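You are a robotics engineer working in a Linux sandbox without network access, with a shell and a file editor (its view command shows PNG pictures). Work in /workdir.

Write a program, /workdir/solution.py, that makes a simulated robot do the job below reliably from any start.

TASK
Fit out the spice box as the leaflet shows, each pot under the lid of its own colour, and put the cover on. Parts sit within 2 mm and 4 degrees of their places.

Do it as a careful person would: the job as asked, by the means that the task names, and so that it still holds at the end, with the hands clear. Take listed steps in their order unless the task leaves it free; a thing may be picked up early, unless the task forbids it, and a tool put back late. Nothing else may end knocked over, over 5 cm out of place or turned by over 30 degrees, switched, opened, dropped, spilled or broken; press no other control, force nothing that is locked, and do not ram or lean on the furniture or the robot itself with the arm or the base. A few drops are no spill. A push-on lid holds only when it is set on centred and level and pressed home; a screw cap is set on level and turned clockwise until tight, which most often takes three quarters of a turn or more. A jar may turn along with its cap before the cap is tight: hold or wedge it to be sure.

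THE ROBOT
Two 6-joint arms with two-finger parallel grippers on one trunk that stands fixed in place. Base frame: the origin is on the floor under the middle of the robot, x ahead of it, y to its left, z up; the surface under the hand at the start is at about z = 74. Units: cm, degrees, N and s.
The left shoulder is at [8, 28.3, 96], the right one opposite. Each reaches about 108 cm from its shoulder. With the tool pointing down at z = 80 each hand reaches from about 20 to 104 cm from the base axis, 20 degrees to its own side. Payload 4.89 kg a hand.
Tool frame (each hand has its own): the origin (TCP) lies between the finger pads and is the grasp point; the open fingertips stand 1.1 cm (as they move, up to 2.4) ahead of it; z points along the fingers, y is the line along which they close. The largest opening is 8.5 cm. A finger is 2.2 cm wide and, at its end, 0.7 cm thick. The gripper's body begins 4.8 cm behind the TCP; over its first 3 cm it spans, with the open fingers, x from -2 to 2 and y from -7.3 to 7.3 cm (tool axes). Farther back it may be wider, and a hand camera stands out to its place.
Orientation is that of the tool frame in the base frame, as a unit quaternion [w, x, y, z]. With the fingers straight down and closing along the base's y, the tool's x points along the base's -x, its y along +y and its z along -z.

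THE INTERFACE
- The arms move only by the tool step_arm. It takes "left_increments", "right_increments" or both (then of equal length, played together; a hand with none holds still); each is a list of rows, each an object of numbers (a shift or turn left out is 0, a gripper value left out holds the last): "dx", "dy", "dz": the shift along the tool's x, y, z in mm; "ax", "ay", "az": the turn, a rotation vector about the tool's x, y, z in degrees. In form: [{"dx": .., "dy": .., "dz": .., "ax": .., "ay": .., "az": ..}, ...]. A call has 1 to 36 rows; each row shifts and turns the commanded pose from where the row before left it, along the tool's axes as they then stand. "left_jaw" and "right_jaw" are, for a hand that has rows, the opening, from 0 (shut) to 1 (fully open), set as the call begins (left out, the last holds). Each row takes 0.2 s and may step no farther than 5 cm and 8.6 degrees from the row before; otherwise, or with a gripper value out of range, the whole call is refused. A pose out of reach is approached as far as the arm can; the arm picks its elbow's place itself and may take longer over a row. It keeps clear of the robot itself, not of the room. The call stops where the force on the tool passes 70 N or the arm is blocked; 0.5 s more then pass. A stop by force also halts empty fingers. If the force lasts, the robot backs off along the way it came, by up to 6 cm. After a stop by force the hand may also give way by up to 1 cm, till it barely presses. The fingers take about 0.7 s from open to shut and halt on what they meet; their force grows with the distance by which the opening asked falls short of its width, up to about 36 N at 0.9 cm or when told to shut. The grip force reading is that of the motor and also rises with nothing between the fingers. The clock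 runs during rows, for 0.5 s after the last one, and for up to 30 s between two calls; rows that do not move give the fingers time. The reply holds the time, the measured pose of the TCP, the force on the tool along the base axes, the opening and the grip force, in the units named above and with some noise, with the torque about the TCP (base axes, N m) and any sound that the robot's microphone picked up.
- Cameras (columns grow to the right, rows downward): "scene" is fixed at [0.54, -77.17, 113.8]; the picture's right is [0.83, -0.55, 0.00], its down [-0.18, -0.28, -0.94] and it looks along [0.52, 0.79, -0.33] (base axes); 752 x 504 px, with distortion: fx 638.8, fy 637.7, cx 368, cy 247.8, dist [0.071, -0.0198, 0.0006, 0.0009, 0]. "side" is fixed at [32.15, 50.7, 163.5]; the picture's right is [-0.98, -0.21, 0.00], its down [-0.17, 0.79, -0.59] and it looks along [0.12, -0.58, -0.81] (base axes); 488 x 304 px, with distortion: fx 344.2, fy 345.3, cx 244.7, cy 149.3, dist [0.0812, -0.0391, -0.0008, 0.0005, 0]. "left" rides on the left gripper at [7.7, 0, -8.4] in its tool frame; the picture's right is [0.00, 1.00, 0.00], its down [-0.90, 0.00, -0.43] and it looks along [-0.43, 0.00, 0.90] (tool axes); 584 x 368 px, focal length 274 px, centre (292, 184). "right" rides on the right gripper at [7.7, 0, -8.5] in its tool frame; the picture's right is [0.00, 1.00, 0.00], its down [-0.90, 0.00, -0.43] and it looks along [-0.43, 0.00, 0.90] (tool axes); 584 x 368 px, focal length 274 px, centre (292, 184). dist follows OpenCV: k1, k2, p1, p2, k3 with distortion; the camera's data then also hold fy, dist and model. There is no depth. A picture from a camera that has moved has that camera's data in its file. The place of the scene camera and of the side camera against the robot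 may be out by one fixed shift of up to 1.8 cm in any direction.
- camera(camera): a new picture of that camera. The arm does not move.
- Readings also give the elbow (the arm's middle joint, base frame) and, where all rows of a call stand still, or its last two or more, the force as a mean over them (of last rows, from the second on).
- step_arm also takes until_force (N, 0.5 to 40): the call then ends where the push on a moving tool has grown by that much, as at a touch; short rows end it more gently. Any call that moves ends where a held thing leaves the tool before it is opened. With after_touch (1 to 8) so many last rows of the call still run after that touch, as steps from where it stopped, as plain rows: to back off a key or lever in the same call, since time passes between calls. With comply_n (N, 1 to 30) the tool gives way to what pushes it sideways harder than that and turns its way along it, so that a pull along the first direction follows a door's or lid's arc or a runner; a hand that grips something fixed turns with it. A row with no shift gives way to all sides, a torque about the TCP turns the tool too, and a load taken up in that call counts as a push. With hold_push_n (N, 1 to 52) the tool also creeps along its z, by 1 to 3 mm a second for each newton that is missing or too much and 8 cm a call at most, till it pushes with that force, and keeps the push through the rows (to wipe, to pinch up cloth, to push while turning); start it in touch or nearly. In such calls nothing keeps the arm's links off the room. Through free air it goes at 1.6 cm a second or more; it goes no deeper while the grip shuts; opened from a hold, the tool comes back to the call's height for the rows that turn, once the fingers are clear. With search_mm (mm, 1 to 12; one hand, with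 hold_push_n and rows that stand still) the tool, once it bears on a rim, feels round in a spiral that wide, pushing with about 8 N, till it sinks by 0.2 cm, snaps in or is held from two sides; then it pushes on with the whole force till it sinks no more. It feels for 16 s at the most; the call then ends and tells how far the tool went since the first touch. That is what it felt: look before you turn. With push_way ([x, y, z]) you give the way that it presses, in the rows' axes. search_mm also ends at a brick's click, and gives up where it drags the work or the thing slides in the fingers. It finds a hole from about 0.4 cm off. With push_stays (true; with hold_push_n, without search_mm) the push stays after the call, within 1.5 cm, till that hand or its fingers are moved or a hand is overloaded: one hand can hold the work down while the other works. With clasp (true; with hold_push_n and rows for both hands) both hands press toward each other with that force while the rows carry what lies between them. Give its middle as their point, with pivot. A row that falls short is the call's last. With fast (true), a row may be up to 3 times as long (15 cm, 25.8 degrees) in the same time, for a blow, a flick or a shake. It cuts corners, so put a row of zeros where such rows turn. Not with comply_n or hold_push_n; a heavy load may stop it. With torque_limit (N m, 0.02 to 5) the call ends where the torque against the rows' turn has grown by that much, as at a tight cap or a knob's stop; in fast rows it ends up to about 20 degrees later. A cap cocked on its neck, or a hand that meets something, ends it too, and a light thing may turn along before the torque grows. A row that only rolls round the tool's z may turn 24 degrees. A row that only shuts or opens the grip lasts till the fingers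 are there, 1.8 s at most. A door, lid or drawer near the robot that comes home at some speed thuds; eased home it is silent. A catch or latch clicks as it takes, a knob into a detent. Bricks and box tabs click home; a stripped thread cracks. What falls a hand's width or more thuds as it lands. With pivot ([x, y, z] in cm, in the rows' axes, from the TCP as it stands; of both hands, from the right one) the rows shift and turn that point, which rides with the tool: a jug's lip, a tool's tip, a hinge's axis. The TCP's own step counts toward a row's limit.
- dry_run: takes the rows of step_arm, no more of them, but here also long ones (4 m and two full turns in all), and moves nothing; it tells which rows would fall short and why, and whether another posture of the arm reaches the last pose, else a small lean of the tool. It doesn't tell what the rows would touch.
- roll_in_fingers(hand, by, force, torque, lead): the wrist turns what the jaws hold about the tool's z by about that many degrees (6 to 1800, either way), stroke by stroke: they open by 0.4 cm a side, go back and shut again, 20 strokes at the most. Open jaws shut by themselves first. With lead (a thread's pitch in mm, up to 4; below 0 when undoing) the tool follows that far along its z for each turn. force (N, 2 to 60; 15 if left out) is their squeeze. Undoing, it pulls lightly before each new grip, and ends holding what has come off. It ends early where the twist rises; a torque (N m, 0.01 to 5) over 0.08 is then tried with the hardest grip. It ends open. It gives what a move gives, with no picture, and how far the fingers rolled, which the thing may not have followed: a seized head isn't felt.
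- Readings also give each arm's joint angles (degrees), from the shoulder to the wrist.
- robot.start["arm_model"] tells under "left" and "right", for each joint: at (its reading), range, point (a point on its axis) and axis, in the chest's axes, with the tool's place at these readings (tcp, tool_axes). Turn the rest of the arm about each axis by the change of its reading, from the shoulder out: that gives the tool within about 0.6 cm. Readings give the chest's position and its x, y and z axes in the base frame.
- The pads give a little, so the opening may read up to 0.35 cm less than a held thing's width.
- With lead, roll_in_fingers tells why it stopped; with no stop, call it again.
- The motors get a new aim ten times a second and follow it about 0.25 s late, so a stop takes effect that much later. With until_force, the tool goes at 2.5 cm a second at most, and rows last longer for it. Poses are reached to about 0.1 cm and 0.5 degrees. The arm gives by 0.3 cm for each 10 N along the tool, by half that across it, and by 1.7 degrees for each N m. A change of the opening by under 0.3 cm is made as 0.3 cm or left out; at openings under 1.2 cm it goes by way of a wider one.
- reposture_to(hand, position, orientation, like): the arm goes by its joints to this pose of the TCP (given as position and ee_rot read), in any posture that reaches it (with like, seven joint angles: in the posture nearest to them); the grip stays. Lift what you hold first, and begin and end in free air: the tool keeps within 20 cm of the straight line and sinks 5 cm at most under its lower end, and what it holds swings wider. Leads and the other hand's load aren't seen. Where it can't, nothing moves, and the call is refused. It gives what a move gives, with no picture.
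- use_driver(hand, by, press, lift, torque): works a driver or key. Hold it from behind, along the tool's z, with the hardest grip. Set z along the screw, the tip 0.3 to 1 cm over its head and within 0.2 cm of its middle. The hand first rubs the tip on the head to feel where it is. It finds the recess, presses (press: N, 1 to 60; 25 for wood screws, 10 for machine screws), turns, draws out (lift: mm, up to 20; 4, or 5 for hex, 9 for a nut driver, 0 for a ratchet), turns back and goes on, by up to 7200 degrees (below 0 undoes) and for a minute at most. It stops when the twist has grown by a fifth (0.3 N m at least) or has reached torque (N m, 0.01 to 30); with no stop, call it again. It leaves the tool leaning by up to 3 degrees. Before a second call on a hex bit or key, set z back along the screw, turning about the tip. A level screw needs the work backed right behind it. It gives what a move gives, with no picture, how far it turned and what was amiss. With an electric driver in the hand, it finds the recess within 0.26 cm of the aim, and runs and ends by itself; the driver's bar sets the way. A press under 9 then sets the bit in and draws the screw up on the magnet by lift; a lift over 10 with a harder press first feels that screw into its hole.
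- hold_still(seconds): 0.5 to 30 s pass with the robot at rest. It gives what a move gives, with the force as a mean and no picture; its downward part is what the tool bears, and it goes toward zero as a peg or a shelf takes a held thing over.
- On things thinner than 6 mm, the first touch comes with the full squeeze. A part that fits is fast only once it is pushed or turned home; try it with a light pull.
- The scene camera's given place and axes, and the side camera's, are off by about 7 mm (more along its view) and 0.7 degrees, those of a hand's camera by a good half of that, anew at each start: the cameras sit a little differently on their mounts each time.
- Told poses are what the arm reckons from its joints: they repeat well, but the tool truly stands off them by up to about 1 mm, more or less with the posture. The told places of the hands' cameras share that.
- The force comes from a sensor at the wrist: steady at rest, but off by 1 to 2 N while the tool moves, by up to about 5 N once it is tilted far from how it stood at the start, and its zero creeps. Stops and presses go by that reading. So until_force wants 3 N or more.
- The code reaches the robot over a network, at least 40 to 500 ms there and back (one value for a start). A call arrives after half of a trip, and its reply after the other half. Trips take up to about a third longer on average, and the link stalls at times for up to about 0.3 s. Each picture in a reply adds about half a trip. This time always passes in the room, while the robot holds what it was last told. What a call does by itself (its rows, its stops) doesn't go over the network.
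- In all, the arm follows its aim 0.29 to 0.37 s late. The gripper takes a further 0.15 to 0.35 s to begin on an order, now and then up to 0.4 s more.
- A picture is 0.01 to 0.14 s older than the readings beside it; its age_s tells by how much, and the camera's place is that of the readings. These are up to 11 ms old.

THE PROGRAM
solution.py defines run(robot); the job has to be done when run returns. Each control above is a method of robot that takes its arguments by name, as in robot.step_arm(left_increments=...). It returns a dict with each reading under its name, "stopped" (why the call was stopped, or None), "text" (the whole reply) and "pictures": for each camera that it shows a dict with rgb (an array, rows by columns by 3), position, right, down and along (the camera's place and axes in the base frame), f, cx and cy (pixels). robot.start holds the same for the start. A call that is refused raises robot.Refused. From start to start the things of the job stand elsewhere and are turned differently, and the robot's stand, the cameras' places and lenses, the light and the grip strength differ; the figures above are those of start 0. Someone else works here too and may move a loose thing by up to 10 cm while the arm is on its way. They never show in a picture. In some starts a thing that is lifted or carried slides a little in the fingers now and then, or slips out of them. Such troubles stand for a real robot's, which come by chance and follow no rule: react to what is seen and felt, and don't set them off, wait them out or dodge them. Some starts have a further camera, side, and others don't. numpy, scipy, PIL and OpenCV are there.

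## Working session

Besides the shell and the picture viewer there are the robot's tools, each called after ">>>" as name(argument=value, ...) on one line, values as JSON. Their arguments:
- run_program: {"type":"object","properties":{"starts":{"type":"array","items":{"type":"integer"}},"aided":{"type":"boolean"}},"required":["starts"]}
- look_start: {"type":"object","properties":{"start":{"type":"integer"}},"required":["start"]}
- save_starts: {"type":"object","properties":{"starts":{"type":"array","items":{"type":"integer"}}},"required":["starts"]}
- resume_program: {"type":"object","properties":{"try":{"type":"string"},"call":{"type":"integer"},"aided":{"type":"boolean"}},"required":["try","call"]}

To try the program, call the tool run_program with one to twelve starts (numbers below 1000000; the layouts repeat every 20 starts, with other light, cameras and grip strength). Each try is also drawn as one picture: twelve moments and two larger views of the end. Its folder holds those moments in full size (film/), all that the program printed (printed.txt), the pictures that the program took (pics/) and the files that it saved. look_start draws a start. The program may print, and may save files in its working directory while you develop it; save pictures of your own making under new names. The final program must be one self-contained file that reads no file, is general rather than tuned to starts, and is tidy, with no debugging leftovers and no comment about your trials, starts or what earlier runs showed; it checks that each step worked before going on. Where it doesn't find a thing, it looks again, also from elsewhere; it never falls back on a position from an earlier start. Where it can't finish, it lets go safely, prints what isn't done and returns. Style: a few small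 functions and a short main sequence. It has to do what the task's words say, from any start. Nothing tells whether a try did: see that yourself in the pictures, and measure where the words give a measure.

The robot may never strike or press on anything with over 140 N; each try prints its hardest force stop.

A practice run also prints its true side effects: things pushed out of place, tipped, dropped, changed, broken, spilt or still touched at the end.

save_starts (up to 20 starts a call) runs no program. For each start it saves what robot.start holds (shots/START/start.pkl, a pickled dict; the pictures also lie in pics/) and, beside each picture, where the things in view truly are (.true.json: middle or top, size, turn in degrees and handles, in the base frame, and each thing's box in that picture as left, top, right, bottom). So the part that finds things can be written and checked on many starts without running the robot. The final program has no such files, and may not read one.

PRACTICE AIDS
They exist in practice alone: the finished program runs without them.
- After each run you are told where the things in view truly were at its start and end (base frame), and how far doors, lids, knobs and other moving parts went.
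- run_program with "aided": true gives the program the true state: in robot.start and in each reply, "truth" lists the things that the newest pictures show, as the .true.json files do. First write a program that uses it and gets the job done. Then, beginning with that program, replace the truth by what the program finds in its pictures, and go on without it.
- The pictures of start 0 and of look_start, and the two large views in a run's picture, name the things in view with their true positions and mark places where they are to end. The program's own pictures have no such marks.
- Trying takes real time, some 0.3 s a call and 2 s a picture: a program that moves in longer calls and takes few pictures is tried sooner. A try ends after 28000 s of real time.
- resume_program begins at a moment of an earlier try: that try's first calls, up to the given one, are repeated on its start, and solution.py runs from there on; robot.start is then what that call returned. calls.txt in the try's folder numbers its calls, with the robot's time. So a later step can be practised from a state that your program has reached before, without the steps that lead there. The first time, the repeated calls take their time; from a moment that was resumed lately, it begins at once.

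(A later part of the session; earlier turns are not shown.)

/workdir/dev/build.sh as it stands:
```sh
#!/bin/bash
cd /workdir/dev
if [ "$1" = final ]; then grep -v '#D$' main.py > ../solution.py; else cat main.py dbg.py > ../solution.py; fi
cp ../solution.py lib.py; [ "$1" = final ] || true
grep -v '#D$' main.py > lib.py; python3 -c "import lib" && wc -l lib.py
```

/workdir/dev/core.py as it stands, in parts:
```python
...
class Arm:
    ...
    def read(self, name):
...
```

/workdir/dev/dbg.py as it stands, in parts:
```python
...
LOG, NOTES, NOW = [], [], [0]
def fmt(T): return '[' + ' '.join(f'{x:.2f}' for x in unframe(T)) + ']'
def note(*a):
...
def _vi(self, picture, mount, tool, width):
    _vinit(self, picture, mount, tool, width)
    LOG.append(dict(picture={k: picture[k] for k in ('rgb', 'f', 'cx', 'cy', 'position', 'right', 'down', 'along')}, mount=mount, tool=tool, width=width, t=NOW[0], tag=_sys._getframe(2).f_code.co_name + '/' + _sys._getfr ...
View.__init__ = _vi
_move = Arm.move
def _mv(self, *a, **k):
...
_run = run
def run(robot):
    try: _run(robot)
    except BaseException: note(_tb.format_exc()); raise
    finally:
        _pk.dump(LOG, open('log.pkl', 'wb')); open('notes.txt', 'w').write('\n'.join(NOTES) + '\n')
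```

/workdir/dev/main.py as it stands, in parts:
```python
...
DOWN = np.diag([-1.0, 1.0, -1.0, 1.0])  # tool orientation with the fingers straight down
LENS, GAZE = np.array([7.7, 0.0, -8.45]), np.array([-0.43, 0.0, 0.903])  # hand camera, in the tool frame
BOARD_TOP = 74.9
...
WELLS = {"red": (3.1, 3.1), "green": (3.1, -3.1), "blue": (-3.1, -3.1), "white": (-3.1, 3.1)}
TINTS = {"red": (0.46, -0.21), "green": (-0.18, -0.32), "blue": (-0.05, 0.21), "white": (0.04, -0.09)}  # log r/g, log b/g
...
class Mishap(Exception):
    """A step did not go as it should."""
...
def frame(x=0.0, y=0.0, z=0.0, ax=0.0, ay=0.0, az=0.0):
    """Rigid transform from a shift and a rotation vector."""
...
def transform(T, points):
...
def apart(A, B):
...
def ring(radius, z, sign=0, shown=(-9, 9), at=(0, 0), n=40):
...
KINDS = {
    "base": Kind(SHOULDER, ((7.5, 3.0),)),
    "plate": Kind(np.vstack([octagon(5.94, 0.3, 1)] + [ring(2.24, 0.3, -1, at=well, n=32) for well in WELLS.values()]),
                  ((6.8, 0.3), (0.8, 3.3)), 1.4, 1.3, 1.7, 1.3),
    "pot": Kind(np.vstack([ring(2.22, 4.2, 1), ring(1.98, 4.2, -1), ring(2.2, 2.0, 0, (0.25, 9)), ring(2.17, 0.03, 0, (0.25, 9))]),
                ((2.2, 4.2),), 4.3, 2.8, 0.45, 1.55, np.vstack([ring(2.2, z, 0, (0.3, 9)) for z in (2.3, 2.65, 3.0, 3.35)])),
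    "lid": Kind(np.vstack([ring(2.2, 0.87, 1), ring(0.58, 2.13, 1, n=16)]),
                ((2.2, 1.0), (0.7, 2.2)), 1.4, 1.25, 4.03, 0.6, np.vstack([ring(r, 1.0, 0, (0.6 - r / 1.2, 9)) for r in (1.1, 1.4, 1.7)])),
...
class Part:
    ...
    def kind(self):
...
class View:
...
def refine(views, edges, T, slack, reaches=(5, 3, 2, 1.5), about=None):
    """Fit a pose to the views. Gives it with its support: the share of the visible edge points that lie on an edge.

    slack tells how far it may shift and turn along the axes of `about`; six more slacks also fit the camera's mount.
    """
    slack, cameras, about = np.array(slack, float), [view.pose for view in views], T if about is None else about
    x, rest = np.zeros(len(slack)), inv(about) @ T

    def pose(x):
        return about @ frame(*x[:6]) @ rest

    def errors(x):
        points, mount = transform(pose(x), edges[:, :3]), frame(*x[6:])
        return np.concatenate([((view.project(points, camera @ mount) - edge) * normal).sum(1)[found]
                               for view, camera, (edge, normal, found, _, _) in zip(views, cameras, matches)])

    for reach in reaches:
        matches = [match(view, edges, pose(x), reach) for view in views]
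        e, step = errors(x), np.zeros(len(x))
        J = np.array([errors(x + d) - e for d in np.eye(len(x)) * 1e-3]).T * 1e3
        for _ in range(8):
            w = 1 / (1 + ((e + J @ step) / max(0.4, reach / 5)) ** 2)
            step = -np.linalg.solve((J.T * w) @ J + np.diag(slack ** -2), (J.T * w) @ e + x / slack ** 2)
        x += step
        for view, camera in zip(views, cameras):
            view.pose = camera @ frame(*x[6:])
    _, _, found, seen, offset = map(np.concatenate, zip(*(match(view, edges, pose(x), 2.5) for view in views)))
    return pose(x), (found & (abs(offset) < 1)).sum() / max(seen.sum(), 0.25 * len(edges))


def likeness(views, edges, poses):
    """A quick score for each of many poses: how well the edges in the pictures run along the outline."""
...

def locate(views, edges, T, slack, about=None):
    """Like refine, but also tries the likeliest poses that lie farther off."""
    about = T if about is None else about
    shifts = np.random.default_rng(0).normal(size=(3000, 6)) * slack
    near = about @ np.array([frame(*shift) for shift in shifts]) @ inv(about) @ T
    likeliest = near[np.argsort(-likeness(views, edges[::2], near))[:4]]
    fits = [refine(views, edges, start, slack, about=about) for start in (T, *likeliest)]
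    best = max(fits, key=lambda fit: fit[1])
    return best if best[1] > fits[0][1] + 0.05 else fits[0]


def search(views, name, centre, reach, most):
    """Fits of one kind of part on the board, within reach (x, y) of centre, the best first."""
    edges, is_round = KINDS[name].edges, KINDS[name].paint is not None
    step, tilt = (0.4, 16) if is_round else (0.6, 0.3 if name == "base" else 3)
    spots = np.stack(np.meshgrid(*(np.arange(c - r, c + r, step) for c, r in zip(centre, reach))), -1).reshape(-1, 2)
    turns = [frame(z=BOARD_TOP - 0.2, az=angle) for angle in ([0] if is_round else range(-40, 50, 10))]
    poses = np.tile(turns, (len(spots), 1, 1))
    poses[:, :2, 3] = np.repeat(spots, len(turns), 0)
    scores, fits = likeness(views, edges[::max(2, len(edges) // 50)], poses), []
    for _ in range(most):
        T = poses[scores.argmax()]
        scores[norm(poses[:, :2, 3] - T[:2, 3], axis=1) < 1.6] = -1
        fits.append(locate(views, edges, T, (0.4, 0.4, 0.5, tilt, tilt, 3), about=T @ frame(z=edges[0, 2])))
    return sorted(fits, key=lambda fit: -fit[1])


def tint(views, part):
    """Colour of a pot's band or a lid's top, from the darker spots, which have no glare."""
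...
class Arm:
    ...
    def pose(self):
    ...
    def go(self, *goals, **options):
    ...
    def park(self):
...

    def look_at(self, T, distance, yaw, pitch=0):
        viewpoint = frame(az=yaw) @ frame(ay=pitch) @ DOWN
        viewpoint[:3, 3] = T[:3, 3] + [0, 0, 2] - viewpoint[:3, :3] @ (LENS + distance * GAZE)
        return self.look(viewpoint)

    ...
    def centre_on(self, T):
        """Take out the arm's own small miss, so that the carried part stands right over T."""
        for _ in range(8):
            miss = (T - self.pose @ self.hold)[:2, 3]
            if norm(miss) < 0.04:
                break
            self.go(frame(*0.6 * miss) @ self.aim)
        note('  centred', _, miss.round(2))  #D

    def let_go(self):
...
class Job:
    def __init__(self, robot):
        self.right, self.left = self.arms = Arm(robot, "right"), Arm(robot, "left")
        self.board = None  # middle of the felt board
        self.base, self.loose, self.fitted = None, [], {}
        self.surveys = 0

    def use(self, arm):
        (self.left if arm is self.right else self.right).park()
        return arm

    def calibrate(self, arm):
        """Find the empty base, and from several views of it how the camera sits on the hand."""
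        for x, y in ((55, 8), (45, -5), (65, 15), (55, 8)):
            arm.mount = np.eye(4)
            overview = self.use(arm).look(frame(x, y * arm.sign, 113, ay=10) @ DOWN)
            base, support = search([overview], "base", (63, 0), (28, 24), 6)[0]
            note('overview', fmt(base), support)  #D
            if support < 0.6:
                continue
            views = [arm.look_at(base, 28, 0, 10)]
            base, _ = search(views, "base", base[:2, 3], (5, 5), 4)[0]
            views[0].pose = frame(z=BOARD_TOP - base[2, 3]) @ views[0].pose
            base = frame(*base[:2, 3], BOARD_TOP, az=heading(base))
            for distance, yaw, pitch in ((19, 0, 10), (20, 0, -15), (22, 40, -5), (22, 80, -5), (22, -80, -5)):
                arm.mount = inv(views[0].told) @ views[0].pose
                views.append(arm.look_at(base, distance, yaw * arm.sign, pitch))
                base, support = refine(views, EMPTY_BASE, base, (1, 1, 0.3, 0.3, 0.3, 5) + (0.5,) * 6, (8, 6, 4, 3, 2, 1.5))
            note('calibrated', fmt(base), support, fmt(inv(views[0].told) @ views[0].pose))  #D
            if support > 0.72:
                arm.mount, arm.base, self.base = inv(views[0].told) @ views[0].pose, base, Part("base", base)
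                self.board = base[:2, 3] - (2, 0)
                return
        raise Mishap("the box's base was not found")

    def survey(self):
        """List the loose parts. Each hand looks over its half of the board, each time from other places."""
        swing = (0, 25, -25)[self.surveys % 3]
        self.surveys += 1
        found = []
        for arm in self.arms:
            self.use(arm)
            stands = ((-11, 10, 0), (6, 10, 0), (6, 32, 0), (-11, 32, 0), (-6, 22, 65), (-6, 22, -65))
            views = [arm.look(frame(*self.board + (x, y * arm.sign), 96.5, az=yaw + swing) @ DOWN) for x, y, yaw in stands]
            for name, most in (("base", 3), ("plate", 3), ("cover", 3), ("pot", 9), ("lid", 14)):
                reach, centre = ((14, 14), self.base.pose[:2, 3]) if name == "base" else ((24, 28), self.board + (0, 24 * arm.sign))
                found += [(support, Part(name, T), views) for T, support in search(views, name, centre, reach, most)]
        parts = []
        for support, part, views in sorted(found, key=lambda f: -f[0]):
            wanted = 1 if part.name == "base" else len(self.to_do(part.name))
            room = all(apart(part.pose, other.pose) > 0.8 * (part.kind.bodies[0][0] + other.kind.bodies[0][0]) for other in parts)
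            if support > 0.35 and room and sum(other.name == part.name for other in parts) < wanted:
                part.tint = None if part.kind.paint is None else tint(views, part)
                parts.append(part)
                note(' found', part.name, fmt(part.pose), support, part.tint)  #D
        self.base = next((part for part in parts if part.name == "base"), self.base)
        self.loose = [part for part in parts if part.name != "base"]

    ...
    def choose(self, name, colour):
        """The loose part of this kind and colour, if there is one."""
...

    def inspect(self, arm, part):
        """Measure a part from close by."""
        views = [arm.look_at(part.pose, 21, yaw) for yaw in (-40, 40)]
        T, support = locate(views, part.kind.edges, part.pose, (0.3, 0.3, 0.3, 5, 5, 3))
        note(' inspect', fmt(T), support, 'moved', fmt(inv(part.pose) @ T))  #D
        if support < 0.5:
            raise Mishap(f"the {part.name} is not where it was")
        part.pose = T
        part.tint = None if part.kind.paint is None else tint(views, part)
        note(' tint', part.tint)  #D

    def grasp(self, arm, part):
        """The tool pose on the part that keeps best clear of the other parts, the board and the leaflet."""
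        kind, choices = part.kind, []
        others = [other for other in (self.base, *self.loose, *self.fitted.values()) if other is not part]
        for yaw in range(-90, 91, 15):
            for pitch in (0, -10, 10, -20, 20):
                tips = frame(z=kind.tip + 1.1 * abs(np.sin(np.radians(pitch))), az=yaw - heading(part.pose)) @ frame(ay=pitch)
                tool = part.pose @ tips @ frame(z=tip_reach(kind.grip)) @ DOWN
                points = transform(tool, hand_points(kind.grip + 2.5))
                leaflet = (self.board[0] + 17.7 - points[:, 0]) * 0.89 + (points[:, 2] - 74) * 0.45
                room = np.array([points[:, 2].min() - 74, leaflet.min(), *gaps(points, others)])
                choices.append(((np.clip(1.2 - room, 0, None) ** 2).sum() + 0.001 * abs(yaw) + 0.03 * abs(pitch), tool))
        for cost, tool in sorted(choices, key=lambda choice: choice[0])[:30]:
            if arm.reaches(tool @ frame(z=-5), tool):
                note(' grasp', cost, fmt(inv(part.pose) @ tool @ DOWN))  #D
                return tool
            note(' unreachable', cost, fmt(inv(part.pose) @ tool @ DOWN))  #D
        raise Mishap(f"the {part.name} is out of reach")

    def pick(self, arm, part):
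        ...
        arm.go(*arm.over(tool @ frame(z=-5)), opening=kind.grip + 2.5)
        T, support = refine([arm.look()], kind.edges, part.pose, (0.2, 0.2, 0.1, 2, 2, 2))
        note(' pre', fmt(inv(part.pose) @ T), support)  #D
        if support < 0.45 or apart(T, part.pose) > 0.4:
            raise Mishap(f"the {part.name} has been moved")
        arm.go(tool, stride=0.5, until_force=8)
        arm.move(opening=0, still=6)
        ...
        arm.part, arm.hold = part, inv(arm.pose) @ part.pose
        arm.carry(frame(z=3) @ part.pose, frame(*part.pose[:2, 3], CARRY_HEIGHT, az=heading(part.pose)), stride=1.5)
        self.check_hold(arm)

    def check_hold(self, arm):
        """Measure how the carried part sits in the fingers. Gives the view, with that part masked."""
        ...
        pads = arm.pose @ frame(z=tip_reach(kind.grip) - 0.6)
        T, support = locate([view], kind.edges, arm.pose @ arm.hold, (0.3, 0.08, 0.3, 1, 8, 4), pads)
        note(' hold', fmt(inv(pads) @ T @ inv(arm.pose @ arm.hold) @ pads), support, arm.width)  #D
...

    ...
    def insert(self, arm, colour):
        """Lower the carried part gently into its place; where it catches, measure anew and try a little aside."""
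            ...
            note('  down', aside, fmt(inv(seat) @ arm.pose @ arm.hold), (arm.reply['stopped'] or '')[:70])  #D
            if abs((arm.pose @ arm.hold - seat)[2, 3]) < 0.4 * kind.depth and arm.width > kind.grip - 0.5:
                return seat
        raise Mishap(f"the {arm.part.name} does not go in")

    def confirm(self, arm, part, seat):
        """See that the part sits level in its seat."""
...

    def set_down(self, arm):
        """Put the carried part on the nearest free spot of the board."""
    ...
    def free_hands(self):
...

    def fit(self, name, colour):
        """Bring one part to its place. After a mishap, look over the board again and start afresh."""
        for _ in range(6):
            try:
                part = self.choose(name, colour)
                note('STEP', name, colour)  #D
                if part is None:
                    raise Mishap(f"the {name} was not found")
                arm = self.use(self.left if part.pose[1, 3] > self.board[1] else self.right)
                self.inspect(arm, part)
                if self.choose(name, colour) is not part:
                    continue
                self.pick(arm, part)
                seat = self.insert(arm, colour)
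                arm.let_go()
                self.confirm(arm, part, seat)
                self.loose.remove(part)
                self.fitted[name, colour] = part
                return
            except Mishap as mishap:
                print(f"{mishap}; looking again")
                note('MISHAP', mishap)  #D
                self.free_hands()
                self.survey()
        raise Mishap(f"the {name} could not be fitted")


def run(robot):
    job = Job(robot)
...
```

View /workdir/pics/a.png

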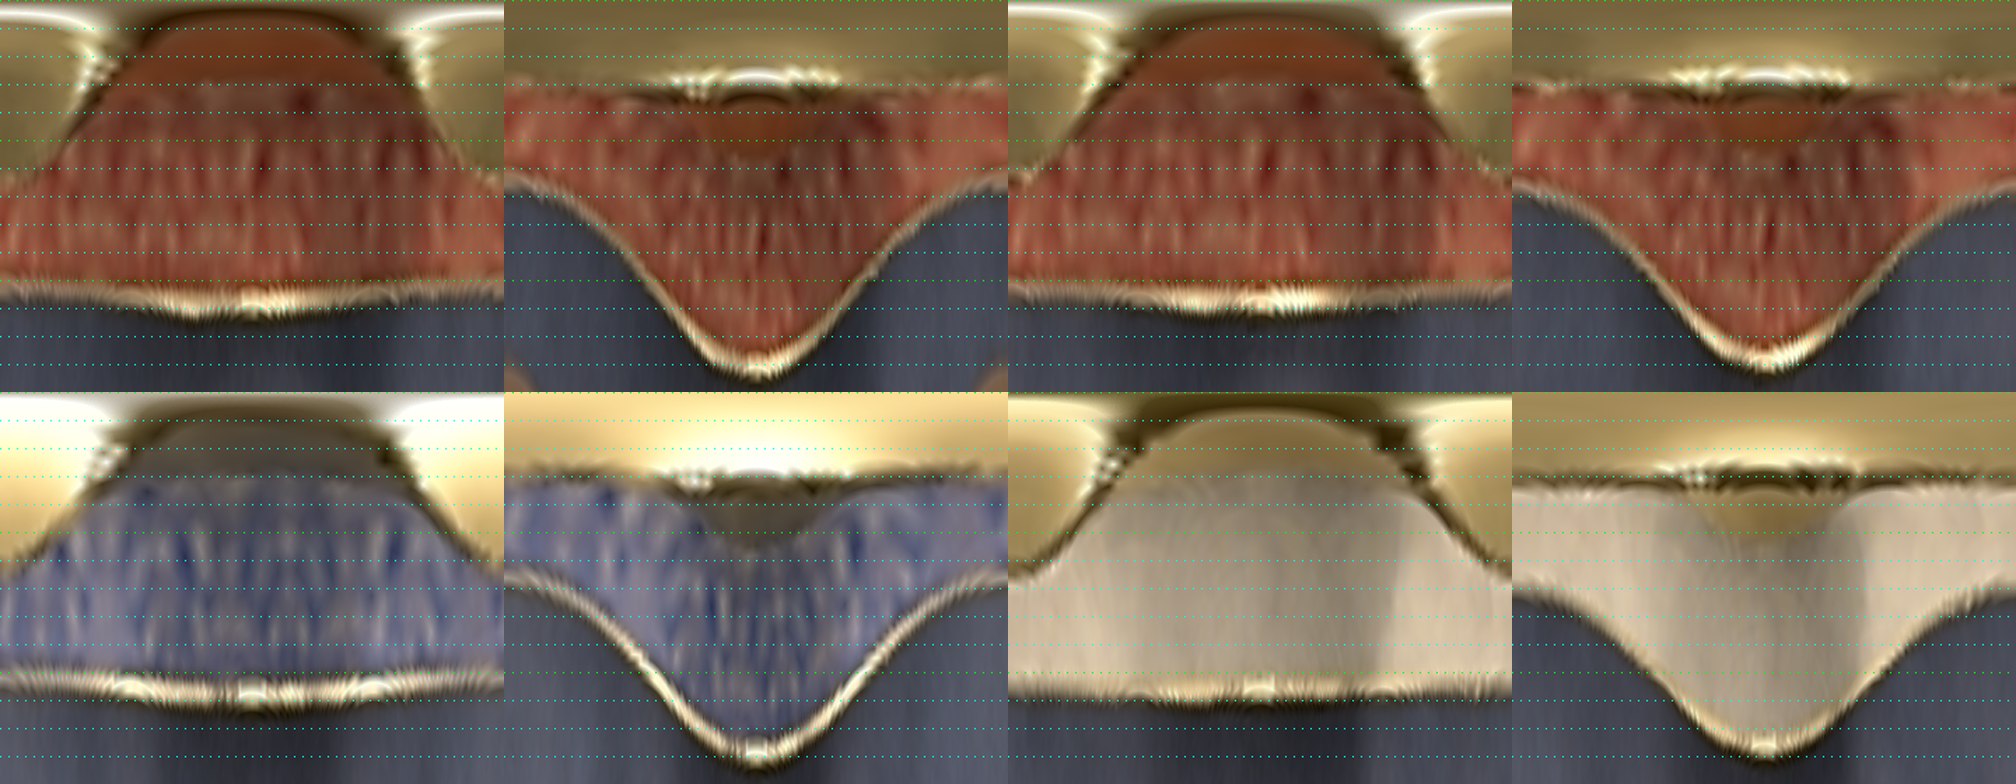

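```bash
cd /workdir/dev; python3 - <<'E'
s=open('main.py').read()
def rep(a,b,cnt=1):
    global s
    assert s.count(a)>=1,a
    s=s.replace(a,b)
rep("ring(0.58, 2.13, 1, n=16)","ring(0.68, 2.08, 0, (-9, 0.1), n=20)")
rep('''def locate(views, edges, T, slack, about=None):
    """Like refine, but also tries the likeliest poses that lie farther off."""
    about = T if about is None else about
    shifts = np.random.default_rng(0).normal(size=(3000, 6)) * slack
    near = about @ np.array([frame(*shift) for shift in shifts]) @ inv(about) @ T
    likeliest = near[np.argsort(-likeness(views, edges[::2], near))[:4]]
    fits = [refine(views, edges, start, slack, about=about) for start in (T, *likeliest)]
    best = max(fits, key=lambda fit: fit[1])
    return best if best[1] > fits[0][1] + 0.05 else fits[0]
''','''def locate(views, edges, T, spread, about=None, slack=None):
    """Refine T; but where one of the likeliest poses within spread of it fits clearly better, take that."""
    about, slack = T if about is None else about, spread if slack is None else slack
    shifts = np.random.default_rng(0).normal(size=(3000, 6)) * spread
    near = about @ np.array([frame(*shift) for shift in shifts]) @ inv(about) @ T
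    likeliest = near[np.argsort(-likeness(views, edges[::2], near))[:4]]
    plain = refine(views, edges, T, slack, about=about)
    other = max((refine(views, edges, start, spread, about=about) for start in likeliest), key=lambda fit: fit[1])
    return other if 0.8 * other[1] > plain[1] else plain
''')
rep('''    return sorted(fits, key=lambda fit: -fit[1])
''','''    return sorted([(T, support * (T[2, 2] > 0.78 and -1.4 < T[2, 3] - BOARD_TOP < 1.4)) for T, support in fits], key=lambda fit: -fit[1])
''')
rep('''        for _ in range(8):
            miss = (T - self.pose @ self.hold)[:2, 3]
            if norm(miss) < 0.04:''','''        for _ in range(6):
            miss = (T - self.pose @ self.hold)[:2, 3]
            if norm(miss) < 0.055:''')
rep("self.go(frame(*0.6 * miss) @ self.aim)","self.go(frame(*0.6 * miss) @ self.aim, still=0)")
rep('''    def look_at(self, T, distance, yaw, pitch=0):
        viewpoint = frame(az=yaw) @ frame(ay=pitch) @ DOWN
        viewpoint[:3, 3] = T[:3, 3] + [0, 0, 2] - viewpoint[:3, :3] @ (LENS + distance * GAZE)
''','''    def look_at(self, T, distance, yaw, pitch=0, farthest=np.inf):
        viewpoint = frame(az=yaw) @ frame(ay=pitch) @ DOWN
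        viewpoint[:3, 3] = T[:3, 3] + [0, 0, 2] - viewpoint[:3, :3] @ (LENS + distance * GAZE)
        viewpoint[0, 3] = min(viewpoint[0, 3], farthest)
''')
a=s.index('    def inspect(self'); b=s.index('    def grasp(self')
s=s[:a]+'''    def inspect(self, arm, part):
        """Measure a part from two sides, close by."""
        swing = (0, 20, -20)[self.surveys % 3]
        views = [arm.look_at(part.pose, 21, yaw + swing, farthest=self.board[0] + 17) for yaw in (-35, 35)]
        T, support = locate(views, part.kind.edges, part.pose, (0.3, 0.3, 0.3, 6, 6, 3), part.pose @ frame(z=part.kind.edges[0, 2]))
        note(' inspect', fmt(T), support, 'moved', fmt(inv(part.pose) @ T))  #D
        if support < 0.45:
            raise Mishap(f"the {part.name} is not where it was")
        part.pose = T
        if part.kind.paint is not None and apart(T, self.base.pose) > 7:
            part.tint = tint(views, part)

    def sits(self, part, colour):
        """Whether the part lies in its place, and down on its seat all round."""
        seat = self.base.pose @ frame(*WELLS.get(colour, (0, 0)), part.kind.seat)
        points = part.kind.edges[:40 if colour else 64, :3]
        moved = transform(inv(seat) @ part.pose, points)
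        rise = moved[:, 2] - points[:, 2]
        if apart(seat, part.pose) < 3: note(' sits', moved[:, :2].mean(0), rise.min(), rise.max())  #D
        return norm(moved[:, :2].mean(0)) < 0.25 and -0.6 < rise.max() < 0.6 * part.kind.depth

'''+s[b:]
rep('''        if support < 0.45 or apart(T, part.pose) > 0.4:
            raise Mishap(f"the {part.name} has been moved")
''','''        if support < 0.4 or apart(T, part.pose) > 0.4:
            raise Mishap(f"the {part.name} has been moved")
        part.pose = T
''')
rep("(0.2, 0.2, 0.1, 2, 2, 2))","(0.2, 0.2, 0.03, 0.5, 0.5, 2))")
rep('''stride=1.5)
        self.check_hold(arm)
''','''stride=1.5)
''')
rep('''T, support = locate([view], kind.edges, arm.pose @ arm.hold, (0.3, 0.08, 0.3, 1, 8, 4), pads)''','''T, support = locate([view], kind.edges, arm.pose @ arm.hold, (0.25, 0.06, 0.3, 1, 8, 4), pads, (0.02, 0.1, 0.1, 0.5, 2, 3))''')
a=s.index('    def confirm(self'); b=s.index('    def set_down(self')
s=s[:a]+s[b:]
rep('''and arm.width > kind.grip - 0.5:
                return seat
''','''and arm.width > kind.grip - 0.5:
                arm.part.pose = seat
                return arm.let_go()
''')
a=s.index('    def fit(self'); b=s.index('def run(robot)')
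s=s[:a]+'''    def fit(self, name, colour):
        """Bring one part to its place, until it is seen to sit there. After a mishap, look over the board again."""
        for _ in range(10):
            try:
                note('STEP', name, colour)  #D
                part = self.choose(name, colour)
                if part is None:  # not on the board, so perhaps in the box
                    part = Part(name, self.base.pose @ frame(*WELLS.get(colour, (0, 0)), KINDS[name].seat), np.array(TINTS.get(colour)))
                    self.loose.append(part)
                if apart(part.pose, self.base.pose) > 7:
                    self.use(self.left if part.pose[1, 3] > self.board[1] else self.right)
                self.inspect(self.arm, part)
                if self.sits(part, colour):
                    self.loose.remove(part)
                    self.fitted[name, colour] = part
                    return
                if self.choose(name, colour) is part:
                    self.pick(self.arm, part)
                    self.insert(self.arm, colour)
            except Mishap as mishap:
                print(f"{mishap}; looking again")
                note('MISHAP', mishap)  #D
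                self.free_hands()
                self.survey()
        raise Mishap(f"the {name} could not be fitted")


'''+s[b:]
rep('''        (self.left if arm is self.right else self.right).park()
        return arm
''','''        (self.left if arm is self.right else self.right).park()
        self.arm = arm
        return arm
''')
rep('''        self.board = None  # middle''','''        self.arm = self.right  # the one at work; the other is parked
        self.board = None  # middle''')
rep('''        self.base = next((part for part in parts if part.name == "base"), self.base)
''','''        self.base = next((part for part in parts if part.name == "base" and apart(part.pose, self.base.pose) > 0.4), self.base)
''')
rep("if support < 0.6:\n                raise Mishap(\"the base is not","if support < 0.55:\n                raise Mishap(\"the base is not")
open('main.py','w').write(s)
d=open('dbg.py').read()
d=d.replace("_move = Arm.move","""_look = Arm.look
def _lk(self, *a, **k):
    v = _look(self, *a, **k); LOG[-1].update(side=self.side, hold=self.hold, base=self.base, part=self.part and self.part.name); return v
Arm.look = _lk
_move = Arm.move""").replace("_sys._getframe(2).f_code.co_name + '/' + _sys._getframe(3).f_code.co_name + '/' + _sys._getframe(4).f_code.co_name","'/'.join(_sys._getframe(i).f_code.co_name for i in (3, 4, 5))")
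open('dbg.py','w').write(d)
E
./build.sh
```

```text
594 lib.py
```

>>> run_program(starts=[22,27,28,33])

```text
start 22: the program ran to its end; ended at 661 s after 321 calls; force stops 0; side effects: none; picture: runs/008_start22/film.png
truly, at the start (base frame, cm): well plate middle [63.4, 35.7, 76.5], turned -40.0 degrees; red spice pot middle [38.6, -4.4, 77.0], turned -109.0 degrees; red pot lid middle [58.9, 22.2, 76.0], turned 148.0 degrees; green spice pot middle [68.4, 1.6, 76.8], turned 2.0 degrees; green pot lid middle [50.8, -21.2, 76.0], turned -57.0 degrees; blue spice pot middle [42.3, 14.7, 77.0], turned 46.0 degrees; blue pot lid middle [43.1, -33.1, 75.7], turned 2.0 degrees; white spice pot middle [59.6, -11.3, 77.0], turned -86.0 degrees; white pot lid middle [50.2, 34.5, 76.0], turned 70.0 degrees; spice box cover middle [65.3, -28.5, 78.2], turned -90.0 degrees; spice box base middle [53.5, 5.0, 76.4], turned -90.0 degrees; blue felt board middle [51.5, 5.0, 74.4], turned -90.0 degrees; brass paperweight middle [52.0, 67.5, 74.8], turned 100.0 degrees; green trinket case middle [62.0, 71.0, 74.8], turned -96.0 degrees; spice box leaflet middle [85.8, 7.5, 87.3], turned -86.0 degrees; red pill case middle [43.0, 67.5, 74.9], turned 90.0 degrees
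truly, at the end (base frame, cm): well plate middle [53.5, 5.0, 78.2], turned 0.0 degrees; red spice pot middle [56.6, 8.1, 77.4], turned -65.0 degrees; red pot lid middle [56.6, 8.1, 80.0], turned 148.0 degrees; green spice pot middle [56.6, 1.9, 77.4], turned -44.0 degrees; green pot lid middle [56.6, 2.0, 80.0], turned -57.0 degrees; blue spice pot middle [50.3, 1.9, 77.4], turned 91.0 degrees; blue pot lid middle [50.4, 1.9, 80.0], turned -75.0 degrees; white spice pot middle [50.4, 8.1, 77.4], turned -131.0 degrees; white pot lid middle [50.3, 8.1, 80.0], turned 71.0 degrees; spice box cover middle [53.5, 5.0, 80.7], turned -90.0 degrees; brass paperweight middle [52.0, 67.5, 74.8], turned 100.0 degrees; brown mailer right inner wall middle [48.0, 75.3, 74.1], turned to 0.0 degrees (shut 90.0, open 0.0); green trinket case middle [62.0, 71.0, 74.8], turned -96.0 degrees; brown mailer right wall top middle [48.0, 78.5, 74.1], turned to 0.0 degrees (shut 90.0, open 0.0); brown mailer right outer wall middle [48.0, 81.7, 74.1], turned to -0.0 degrees (shut 90.0, open 0.0); brown mailer right back ear middle [56.4, 82.5, 74.1], turned to 0.0 degrees (shut 90.0, open 0.0)
truly, parts that move: brown mailer right inner wall turns from 90 (shut) to 0 (open) degrees: 0 at the start, 0 to 0 on the way, 0 at the end; brown mailer right wall top turns from 90 (shut) to 0 (open) degrees: 0 at the start, 0 to 0 on the way, 0 at the end; brown mailer right outer wall turns from 90 (shut) to 0 (open) degrees: -0 at the start, -0 to -0 on the way, -0 at the end; brown mailer right back ear turns from 90 (shut) to 0 (open) degrees: 0 at the start, 0 to 0 on the way, 0 at the end
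The spice box is fitted out and covered.

start 27: the program ran to its end; ended at 1146 s after 559 calls; force stops 0; side effects: none; picture: runs/008_start27/film.png
truly, at the start (base frame, cm): well plate middle [76.8, 34.9, 76.5], turned -9.0 degrees; red spice pot middle [61.3, -27.9, 77.0], turned -51.0 degrees; red pot lid middle [92.0, 16.9, 76.0], turned -24.0 degrees; green spice pot middle [92.0, 26.8, 77.0], turned 120.0 degrees; green pot lid middle [62.8, -35.2, 76.0], turned -74.0 degrees; blue spice pot middle [61.1, -5.0, 77.0], turned 56.0 degrees; blue pot lid middle [59.9, -19.9, 75.8], turned 62.0 degrees; white spice pot middle [79.9, -15.0, 77.0], turned 164.0 degrees; white pot lid middle [83.0, 11.7, 76.0], turned -9.0 degrees; spice box cover middle [83.0, -32.8, 78.4], turned 30.0 degrees; blue felt board middle [76.5, 0.0, 74.4], turned -90.0 degrees; spice box base middle [78.5, 0.0, 76.4], turned -90.0 degrees
truly, at the end (base frame, cm): well plate middle [78.5, 0.0, 78.2], turned 0.0 degrees; red spice pot middle [81.6, 3.1, 77.4], turned 38.0 degrees; red pot lid middle [81.5, 3.1, 80.0], turned -24.0 degrees; green spice pot middle [81.6, -3.0, 77.4], turned 33.0 degrees; green pot lid middle [81.6, -3.0, 80.0], turned -75.0 degrees; blue spice pot middle [75.3, -3.0, 77.4], turned 100.0 degrees; blue pot lid middle [75.3, -3.0, 80.0], turned 59.0 degrees; white spice pot middle [75.4, 3.1, 77.4], turned 119.0 degrees; white pot lid middle [75.4, 3.1, 80.0], turned -10.0 degrees; spice box cover middle [78.5, 0.0, 80.7], turned 0.0 degrees; red pill case middle [68.0, 62.5, 74.9], turned 90.0 degrees; brown mailer right front ear middle [64.6, 77.5, 74.1], turned to -0.0 degrees (shut 90.0, open 0.0)
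truly, parts that move: brown mailer right front ear turns from 90 (shut) to 0 (open) degrees: -0 at the start, -0 to -0 on the way, -0 at the end; brown mailer right inner wall turns from 90 (shut) to 0 (open) degrees: 0 at the start, 0 to 0 on the way, 0 at the end
the right hand was held up: out of reach; looking again
the left hand was held up: out of reach; looking again
the pot has been moved; looking again
the lid does not go in; looking again
The spice box is fitted out and covered.

start 28: the program ran to its end; ended at 1168 s after 456 calls; force stops 0; side effects: none; picture: runs/008_start28/film.png
truly, at the start (base frame, cm): well plate middle [49.3, 36.5, 76.5], turned -17.0 degrees; red spice pot middle [29.6, -18.8, 76.8], turned 66.0 degrees; red pot lid middle [31.5, 27.5, 76.0], turned 156.0 degrees; green spice pot middle [44.9, -18.3, 77.0], turned 86.0 degrees; green pot lid middle [31.5, -33.2, 76.0], turned 0.0 degrees; blue spice pot middle [31.1, 16.0, 77.0], turned -77.0 degrees; blue pot lid middle [43.4, -36.6, 76.0], turned 77.0 degrees; white spice pot middle [61.7, 4.7, 77.0], turned -165.0 degrees; white pot lid middle [35.1, 3.4, 76.0], turned -151.0 degrees; spice box cover middle [58.9, -21.3, 78.4], turned 73.0 degrees; spice box base middle [48.5, 0.0, 76.4], turned -90.0 degrees; blue felt board middle [46.5, 0.0, 74.4], turned -90.0 degrees; green trinket case middle [57.0, 66.0, 74.8], turned -96.0 degrees; spice box leaflet middle [83.6, -1.2, 87.3], turned -91.0 degrees
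truly, at the end (base frame, cm): well plate middle [48.5, 0.0, 78.2], turned 0.0 degrees; red spice pot middle [51.6, 3.2, 77.4], turned 107.0 degrees; red pot lid middle [31.5, 27.5, 76.0], turned 156.0 degrees; green spice pot middle [51.6, -3.0, 77.4], turned 41.0 degrees; green pot lid middle [31.5, -33.2, 76.0], turned 0.0 degrees; blue spice pot middle [31.1, 9.1, 77.1], turned 0.0 degrees; blue pot lid middle [43.4, -36.6, 76.0], turned 77.0 degrees; white spice pot middle [61.7, 4.7, 77.0], turned -165.0 degrees; white pot lid middle [35.1, 3.4, 76.0], turned -151.0 degrees; spice box cover middle [58.9, -21.3, 78.4], turned 73.0 degrees
truly, parts that move: brown mailer right inner wall turns from 90 (shut) to 0 (open) degrees: 0 at the start, 0 to 0 on the way, 0 at the end
the left hand was held up: stopped in row 7 (left hand): the held thing left the tool; the commanded pose is now the measured one; looking again
the pot is not where it was; looking again
the pot is not where it was; looking again
the pot is not where it was; looking again
the pot is not where it was; looking again
the pot is not where it was; looking again
the pot is not where it was; looking again
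the pot is not where it was; looking again
the pot is not where it was; looking again
the pot is not where it was; looking again
Stopped: the pot could not be fitted. Not done: blue pot, white pot, red lid, green lid, blue lid, white lid, cover.

start 33: the program ran to its end; ended at 1018 s after 485 calls; force stops 0; side effects: none; picture: runs/008_start33/film.png
truly, at the start (base frame, cm): well plate middle [82.5, 37.5, 76.5], turned -118.0 degrees; red spice pot middle [61.5, 16.8, 77.0], turned -65.0 degrees; red pot lid middle [60.9, 24.1, 76.0], turned 145.0 degrees; green spice pot middle [74.2, 21.7, 77.0], turned 80.0 degrees; green pot lid middle [65.8, -37.6, 75.8], turned 111.0 degrees; blue spice pot middle [59.5, 7.6, 76.7], turned 49.0 degrees; blue pot lid middle [67.0, -1.4, 76.0], turned -154.0 degrees; white spice pot middle [60.7, -29.0, 77.0], turned 132.0 degrees; white pot lid middle [67.0, 39.0, 75.2], turned -145.0 degrees; spice box cover middle [82.7, -30.8, 78.4], turned 104.0 degrees; blue felt board middle [76.5, 0.0, 74.4], turned -90.0 degrees; spice box base middle [78.5, 0.0, 76.4], turned -90.0 degrees; red pill case middle [68.0, 62.5, 74.9], turned 90.0 degrees
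truly, at the end (base frame, cm): well plate middle [78.6, 0.0, 78.2], turned -90.0 degrees; red spice pot middle [81.6, 3.1, 77.4], turned -20.0 degrees; red pot lid middle [81.6, 3.1, 80.0], turned 146.0 degrees; green spice pot middle [81.7, -3.1, 77.4], turned 35.0 degrees; green pot lid middle [81.6, -3.1, 80.0], turned 104.0 degrees; blue spice pot middle [75.4, -3.1, 77.4], turned 91.0 degrees; blue pot lid middle [75.4, -3.1, 80.0], turned -153.0 degrees; white spice pot middle [75.4, 3.1, 77.4], turned 87.0 degrees; white pot lid middle [75.4, 3.0, 80.0], turned -145.0 degrees; spice box cover middle [78.5, 0.0, 80.7], turned 90.0 degrees; red pill case middle [68.0, 62.5, 74.9], turned 90.0 degrees; brown mailer right front ear middle [64.6, 77.5, 74.1], turned to -0.0 degrees (shut 90.0, open 0.0)
truly, parts that move: brown mailer right front ear turns from 90 (shut) to 0 (open) degrees: -0 at the start, -0 to -0 on the way, -0 at the end; brown mailer right inner wall turns from 90 (shut) to 0 (open) degrees: 0 at the start, 0 to 0 on the way, 0 at the end; brown mailer right wall top turns from 90 (shut) to 0 (open) degrees: 0 at the start, 0 to 0 on the way, 0 at the end; brown mailer right outer wall turns from 90 (shut) to 0 (open) degrees: -0 at the start, -0 to -0 on the way, -0 at the end
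the lid does not go in; looking again
the lid is not where it was; looking again
the lid is not where it was; looking again
The spice box is fitted out and covered.
```

```bash
cd /workdir/runs; ls -d 008*
```

```text
008_start22
008_start27
008_start28
008_start33
```

```bash
cd /workdir/runs; cut -c1-150 008_start28/notes.txt | grep -v ' found' | sed -n '1,62p'; grep -h -E "MISHAP|SHORT|STOPPED|SOUND|unreach" 008_start27/notes.txt 008_start33/notes.txt 008_start22/notes.txt | cut -c1-220
```

```text
   4.7 p000 overview [48.70 0.42 75.30 0.03 -0.01 -0.37] 1.00
  24.1 p006 calibrated [48.45 0.07 74.97 0.15 -0.09 -0.84] 0.87 [-0.20 -0.27 -0.20 -0.12 -0.28 0.61]
  32.2 p007 overview [48.92 0.08 75.14 -0.03 -0.01 -0.20] 1.00
  51.6 p013 calibrated [48.46 0.07 74.80 0.08 -0.16 -0.41] 0.89 [-0.24 -0.33 -0.03 0.22 0.33 0.32]
 115.4 p025 STEP plate None
 139.1 p027  inspect [49.25 36.58 74.88 -0.06 -0.11 -17.78] 1.00 moved [-0.14 0.01 0.02 -0.09 0.12 -0.11]
 139.1 p027  grasp 0.00 [0.00 -0.00 3.70 -0.00 -0.00 17.78]
 142.6 p028  pre [-0.04 0.00 0.00 -0.00 0.06 0.05] 0.99
 148.7 p028  grip 1.41 41.20 [-1.2, 0.0, 1.6]
 154.6 p029  hold [-0.03 0.14 0.28 -0.07 0.00 -4.25] 0.81 1.41
 154.6 p029  base [-0.02 0.04 -0.00 -0.00 -0.00 -0.12] 1.00
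 161.2 p029   centred 2 [-0.05  0.02]
 165.7 p029   down (0, 0) [0.03 -0.02 0.14 -0.04 -0.08 -0.09] stopped in row 19 (left hand): the force on the tool changed by as muc
 169.8 p029 STEP plate None
 174.9 p031  inspect [48.49 0.07 76.54 0.15 -0.57 -0.43] 0.71 moved [0.06 -0.02 0.04 0.07 -0.41 0.10]
 174.9 p031  sits [ 0.06 -0.03] -0.00 0.09
 174.9 p031 STEP pot red
 186.3 p033  inspect [30.51 -18.78 75.01 -0.29 -26.97 -0.11] 0.82 moved [0.41 -0.22 0.13 -0.56 -8.02 0.00]
 186.3 p033  unreachable 0.00 [-0.00 0.00 4.99 -0.00 -0.00 0.17]
 186.3 p033  unreachable 0.01 [-0.00 0.00 4.99 -0.00 -0.00 -14.83]
 186.3 p033  unreachable 0.01 [-0.00 0.00 4.99 0.00 -0.00 15.17]
 186.3 p033  unreachable 0.03 [-0.00 0.00 4.99 0.00 -0.00 -29.83]
 186.3 p033  unreachable 0.03 [-0.00 0.00 4.99 -0.00 0.00 30.17]
 186.3 p033  unreachable 0.04 [-0.00 0.00 4.99 -0.00 -0.00 -44.83]
 186.3 p033  unreachable 0.04 [-0.00 0.00 4.99 -0.00 0.00 45.17]
 186.3 p033  unreachable 0.06 [-0.00 0.00 4.99 -0.00 -0.00 -59.83]
 186.3 p033  unreachable 0.06 [-0.00 0.00 4.99 -0.00 -0.00 60.17]
 186.3 p033  unreachable 0.07 [-0.00 0.00 4.99 -0.00 -0.00 -74.83]
 186.3 p033  unreachable 0.07 [-0.00 0.00 4.99 0.00 -0.00 75.17]
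 186.3 p033  unreachable 0.09 [-0.00 0.00 4.99 -0.00 -0.00 -89.83]
 186.3 p033  unreachable 0.09 [-0.00 0.00 4.99 -0.00 0.00 90.17]
 186.3 p033  unreachable 0.30 [-0.38 -0.00 5.15 0.02 -10.00 0.17]
 186.3 p033  grasp 0.30 [0.38 0.00 5.15 -0.02 10.00 0.17]
 193.1 p034  pre [-0.01 -0.02 -0.00 0.02 0.01 -0.00] 0.97
 199.0 p034  grip 4.32 40.40 [0.1, 0.7, -0.7]
 205.2 p035  hold [-0.01 -0.06 -0.00 0.09 -0.16 0.98] 0.59 4.32
 205.2 p035  base [-0.07 0.06 -0.00 -0.00 -0.00 -0.04] 1.00
 212.1 p035   centred 2 [ 0.   -0.01]
 216.9 p035   down (0, 0) [0.01 -0.04 0.01 -0.17 0.20 -0.01] stopped in row 20 (right hand): the force on the tool changed by as mu
 221.1 p035 STEP pot red
 226.9 p037  inspect [51.47 3.26 75.38 0.74 0.91 42.77] 0.72 moved [0.01 0.09 -0.04 0.95 0.73 0.00]
 226.9 p037  sits [0.03 0.06] -0.09 0.00
 226.9 p037 STEP pot green
 233.6 p039  inspect [44.84 -18.25 75.02 0.16 0.05 -0.00] 0.75 moved [0.04 -0.09 0.01 -1.29 -0.81 -0.00]
 233.6 p039  grasp 0.00 [0.00 0.00 4.99 0.00 0.00 0.00]
 237.0 p040  pre [-0.01 0.01 -0.01 -0.03 0.03 0.00] 0.70
 243.1 p040  grip 4.32 40.00 [0.1, -0.2, 3.0]
 247.6 p041  hold [-0.01 -0.04 0.01 -0.12 -0.24 0.02] 0.63 4.32
 247.6 p041  base [0.17 0.03 -0.00 0.00 0.00 0.07] 1.00
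 258.7 p041   centred 5 [-0.01 -0.07]
 263.7 p041   down (0, 0) [-0.05 -0.02 0.01 0.10 0.24 0.12] stopped in row 21 (right hand): the force on the tool changed by as mu
 267.8 p041 STEP pot green
 272.9 p043  inspect [51.51 -2.91 75.40 0.11 1.51 -46.06] 0.69 moved [-0.13 -0.02 -0.00 -0.64 1.35 -0.00]
 272.9 p043  sits [-0.    0.04] -0.06 0.05
 272.9 p043 STEP pot blue
 284.0 p045  inspect [31.08 16.07 74.82 0.01 -0.27 -0.00] 0.88 moved [0.11 -0.10 -0.02 -0.33 -0.82 -0.00]
 284.0 p045  grasp 0.00 [-0.00 0.00 4.99 -0.00 0.00 0.00]
 287.5 p046  pre [0.01 0.01 -0.01 -0.04 0.14 -0.00] 0.65
 293.6 p046  grip 4.40 40.30 [0.3, 0.7, 0.7]
 293.6 p046 SHORT left [31.16 16.03 87.77 -0.18 179.79 -0.13] [-0.   0.   0.2  0.  -0.1  0. ] stopped in row 7 (left hand): the held thing left the to
 295.9 p046 STOPPED stopped in row 7 (left hand): the held thing left the tool; the commanded pose is now the measured one 3.04 [31.17 16.04 87.60 -0.
 295.9 p046 MISHAP the left hand was held up: stopped in row 7 (left hand): the held thing left the tool; the commanded pose is now the measured one
 203.6 p035 SHORT right [81.41 3.31 82.48 -67.86 165.55 0.85] [-0.2 -0.5 -0.3  0.3 -0.5  0.5] None
 204.6 p035 MISHAP the right hand was held up: out of reach
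 347.5 p056 SHORT left [84.01 -5.85 87.82 -69.22 -166.10 -0.52] [ 0.6  0.7  0.1 -0.1 -0.1 -1.2] None
 350.8 p056 MISHAP the left hand was held up: out of reach
 451.7 p071 MISHAP the pot has been moved
 825.2 p120 MISHAP the lid does not go in
 581.0 p080 MISHAP the lid does not go in
 751.5 p104 MISHAP the lid is not where it was
 810.0 p116 SHORT left [93.44 6.03 87.76 54.13 171.67 0.00] [ 3.6 -0.1 -1.2 -0.3 -0.3  7.9] None
 831.0 p117 SHORT left [93.44 4.51 87.76 54.13 -171.67 -0.00] [ 0.5  4.3 -1.   0.1 -0.9 69.9] None
 832.6 p118 MISHAP the lid is not where it was
 832.6 p118 SHORT left [45.00 52.00 105.00 0.00 180.00 0.00] [-45.4 -44.2  15.1   0.   -0.9  34.9] None
```

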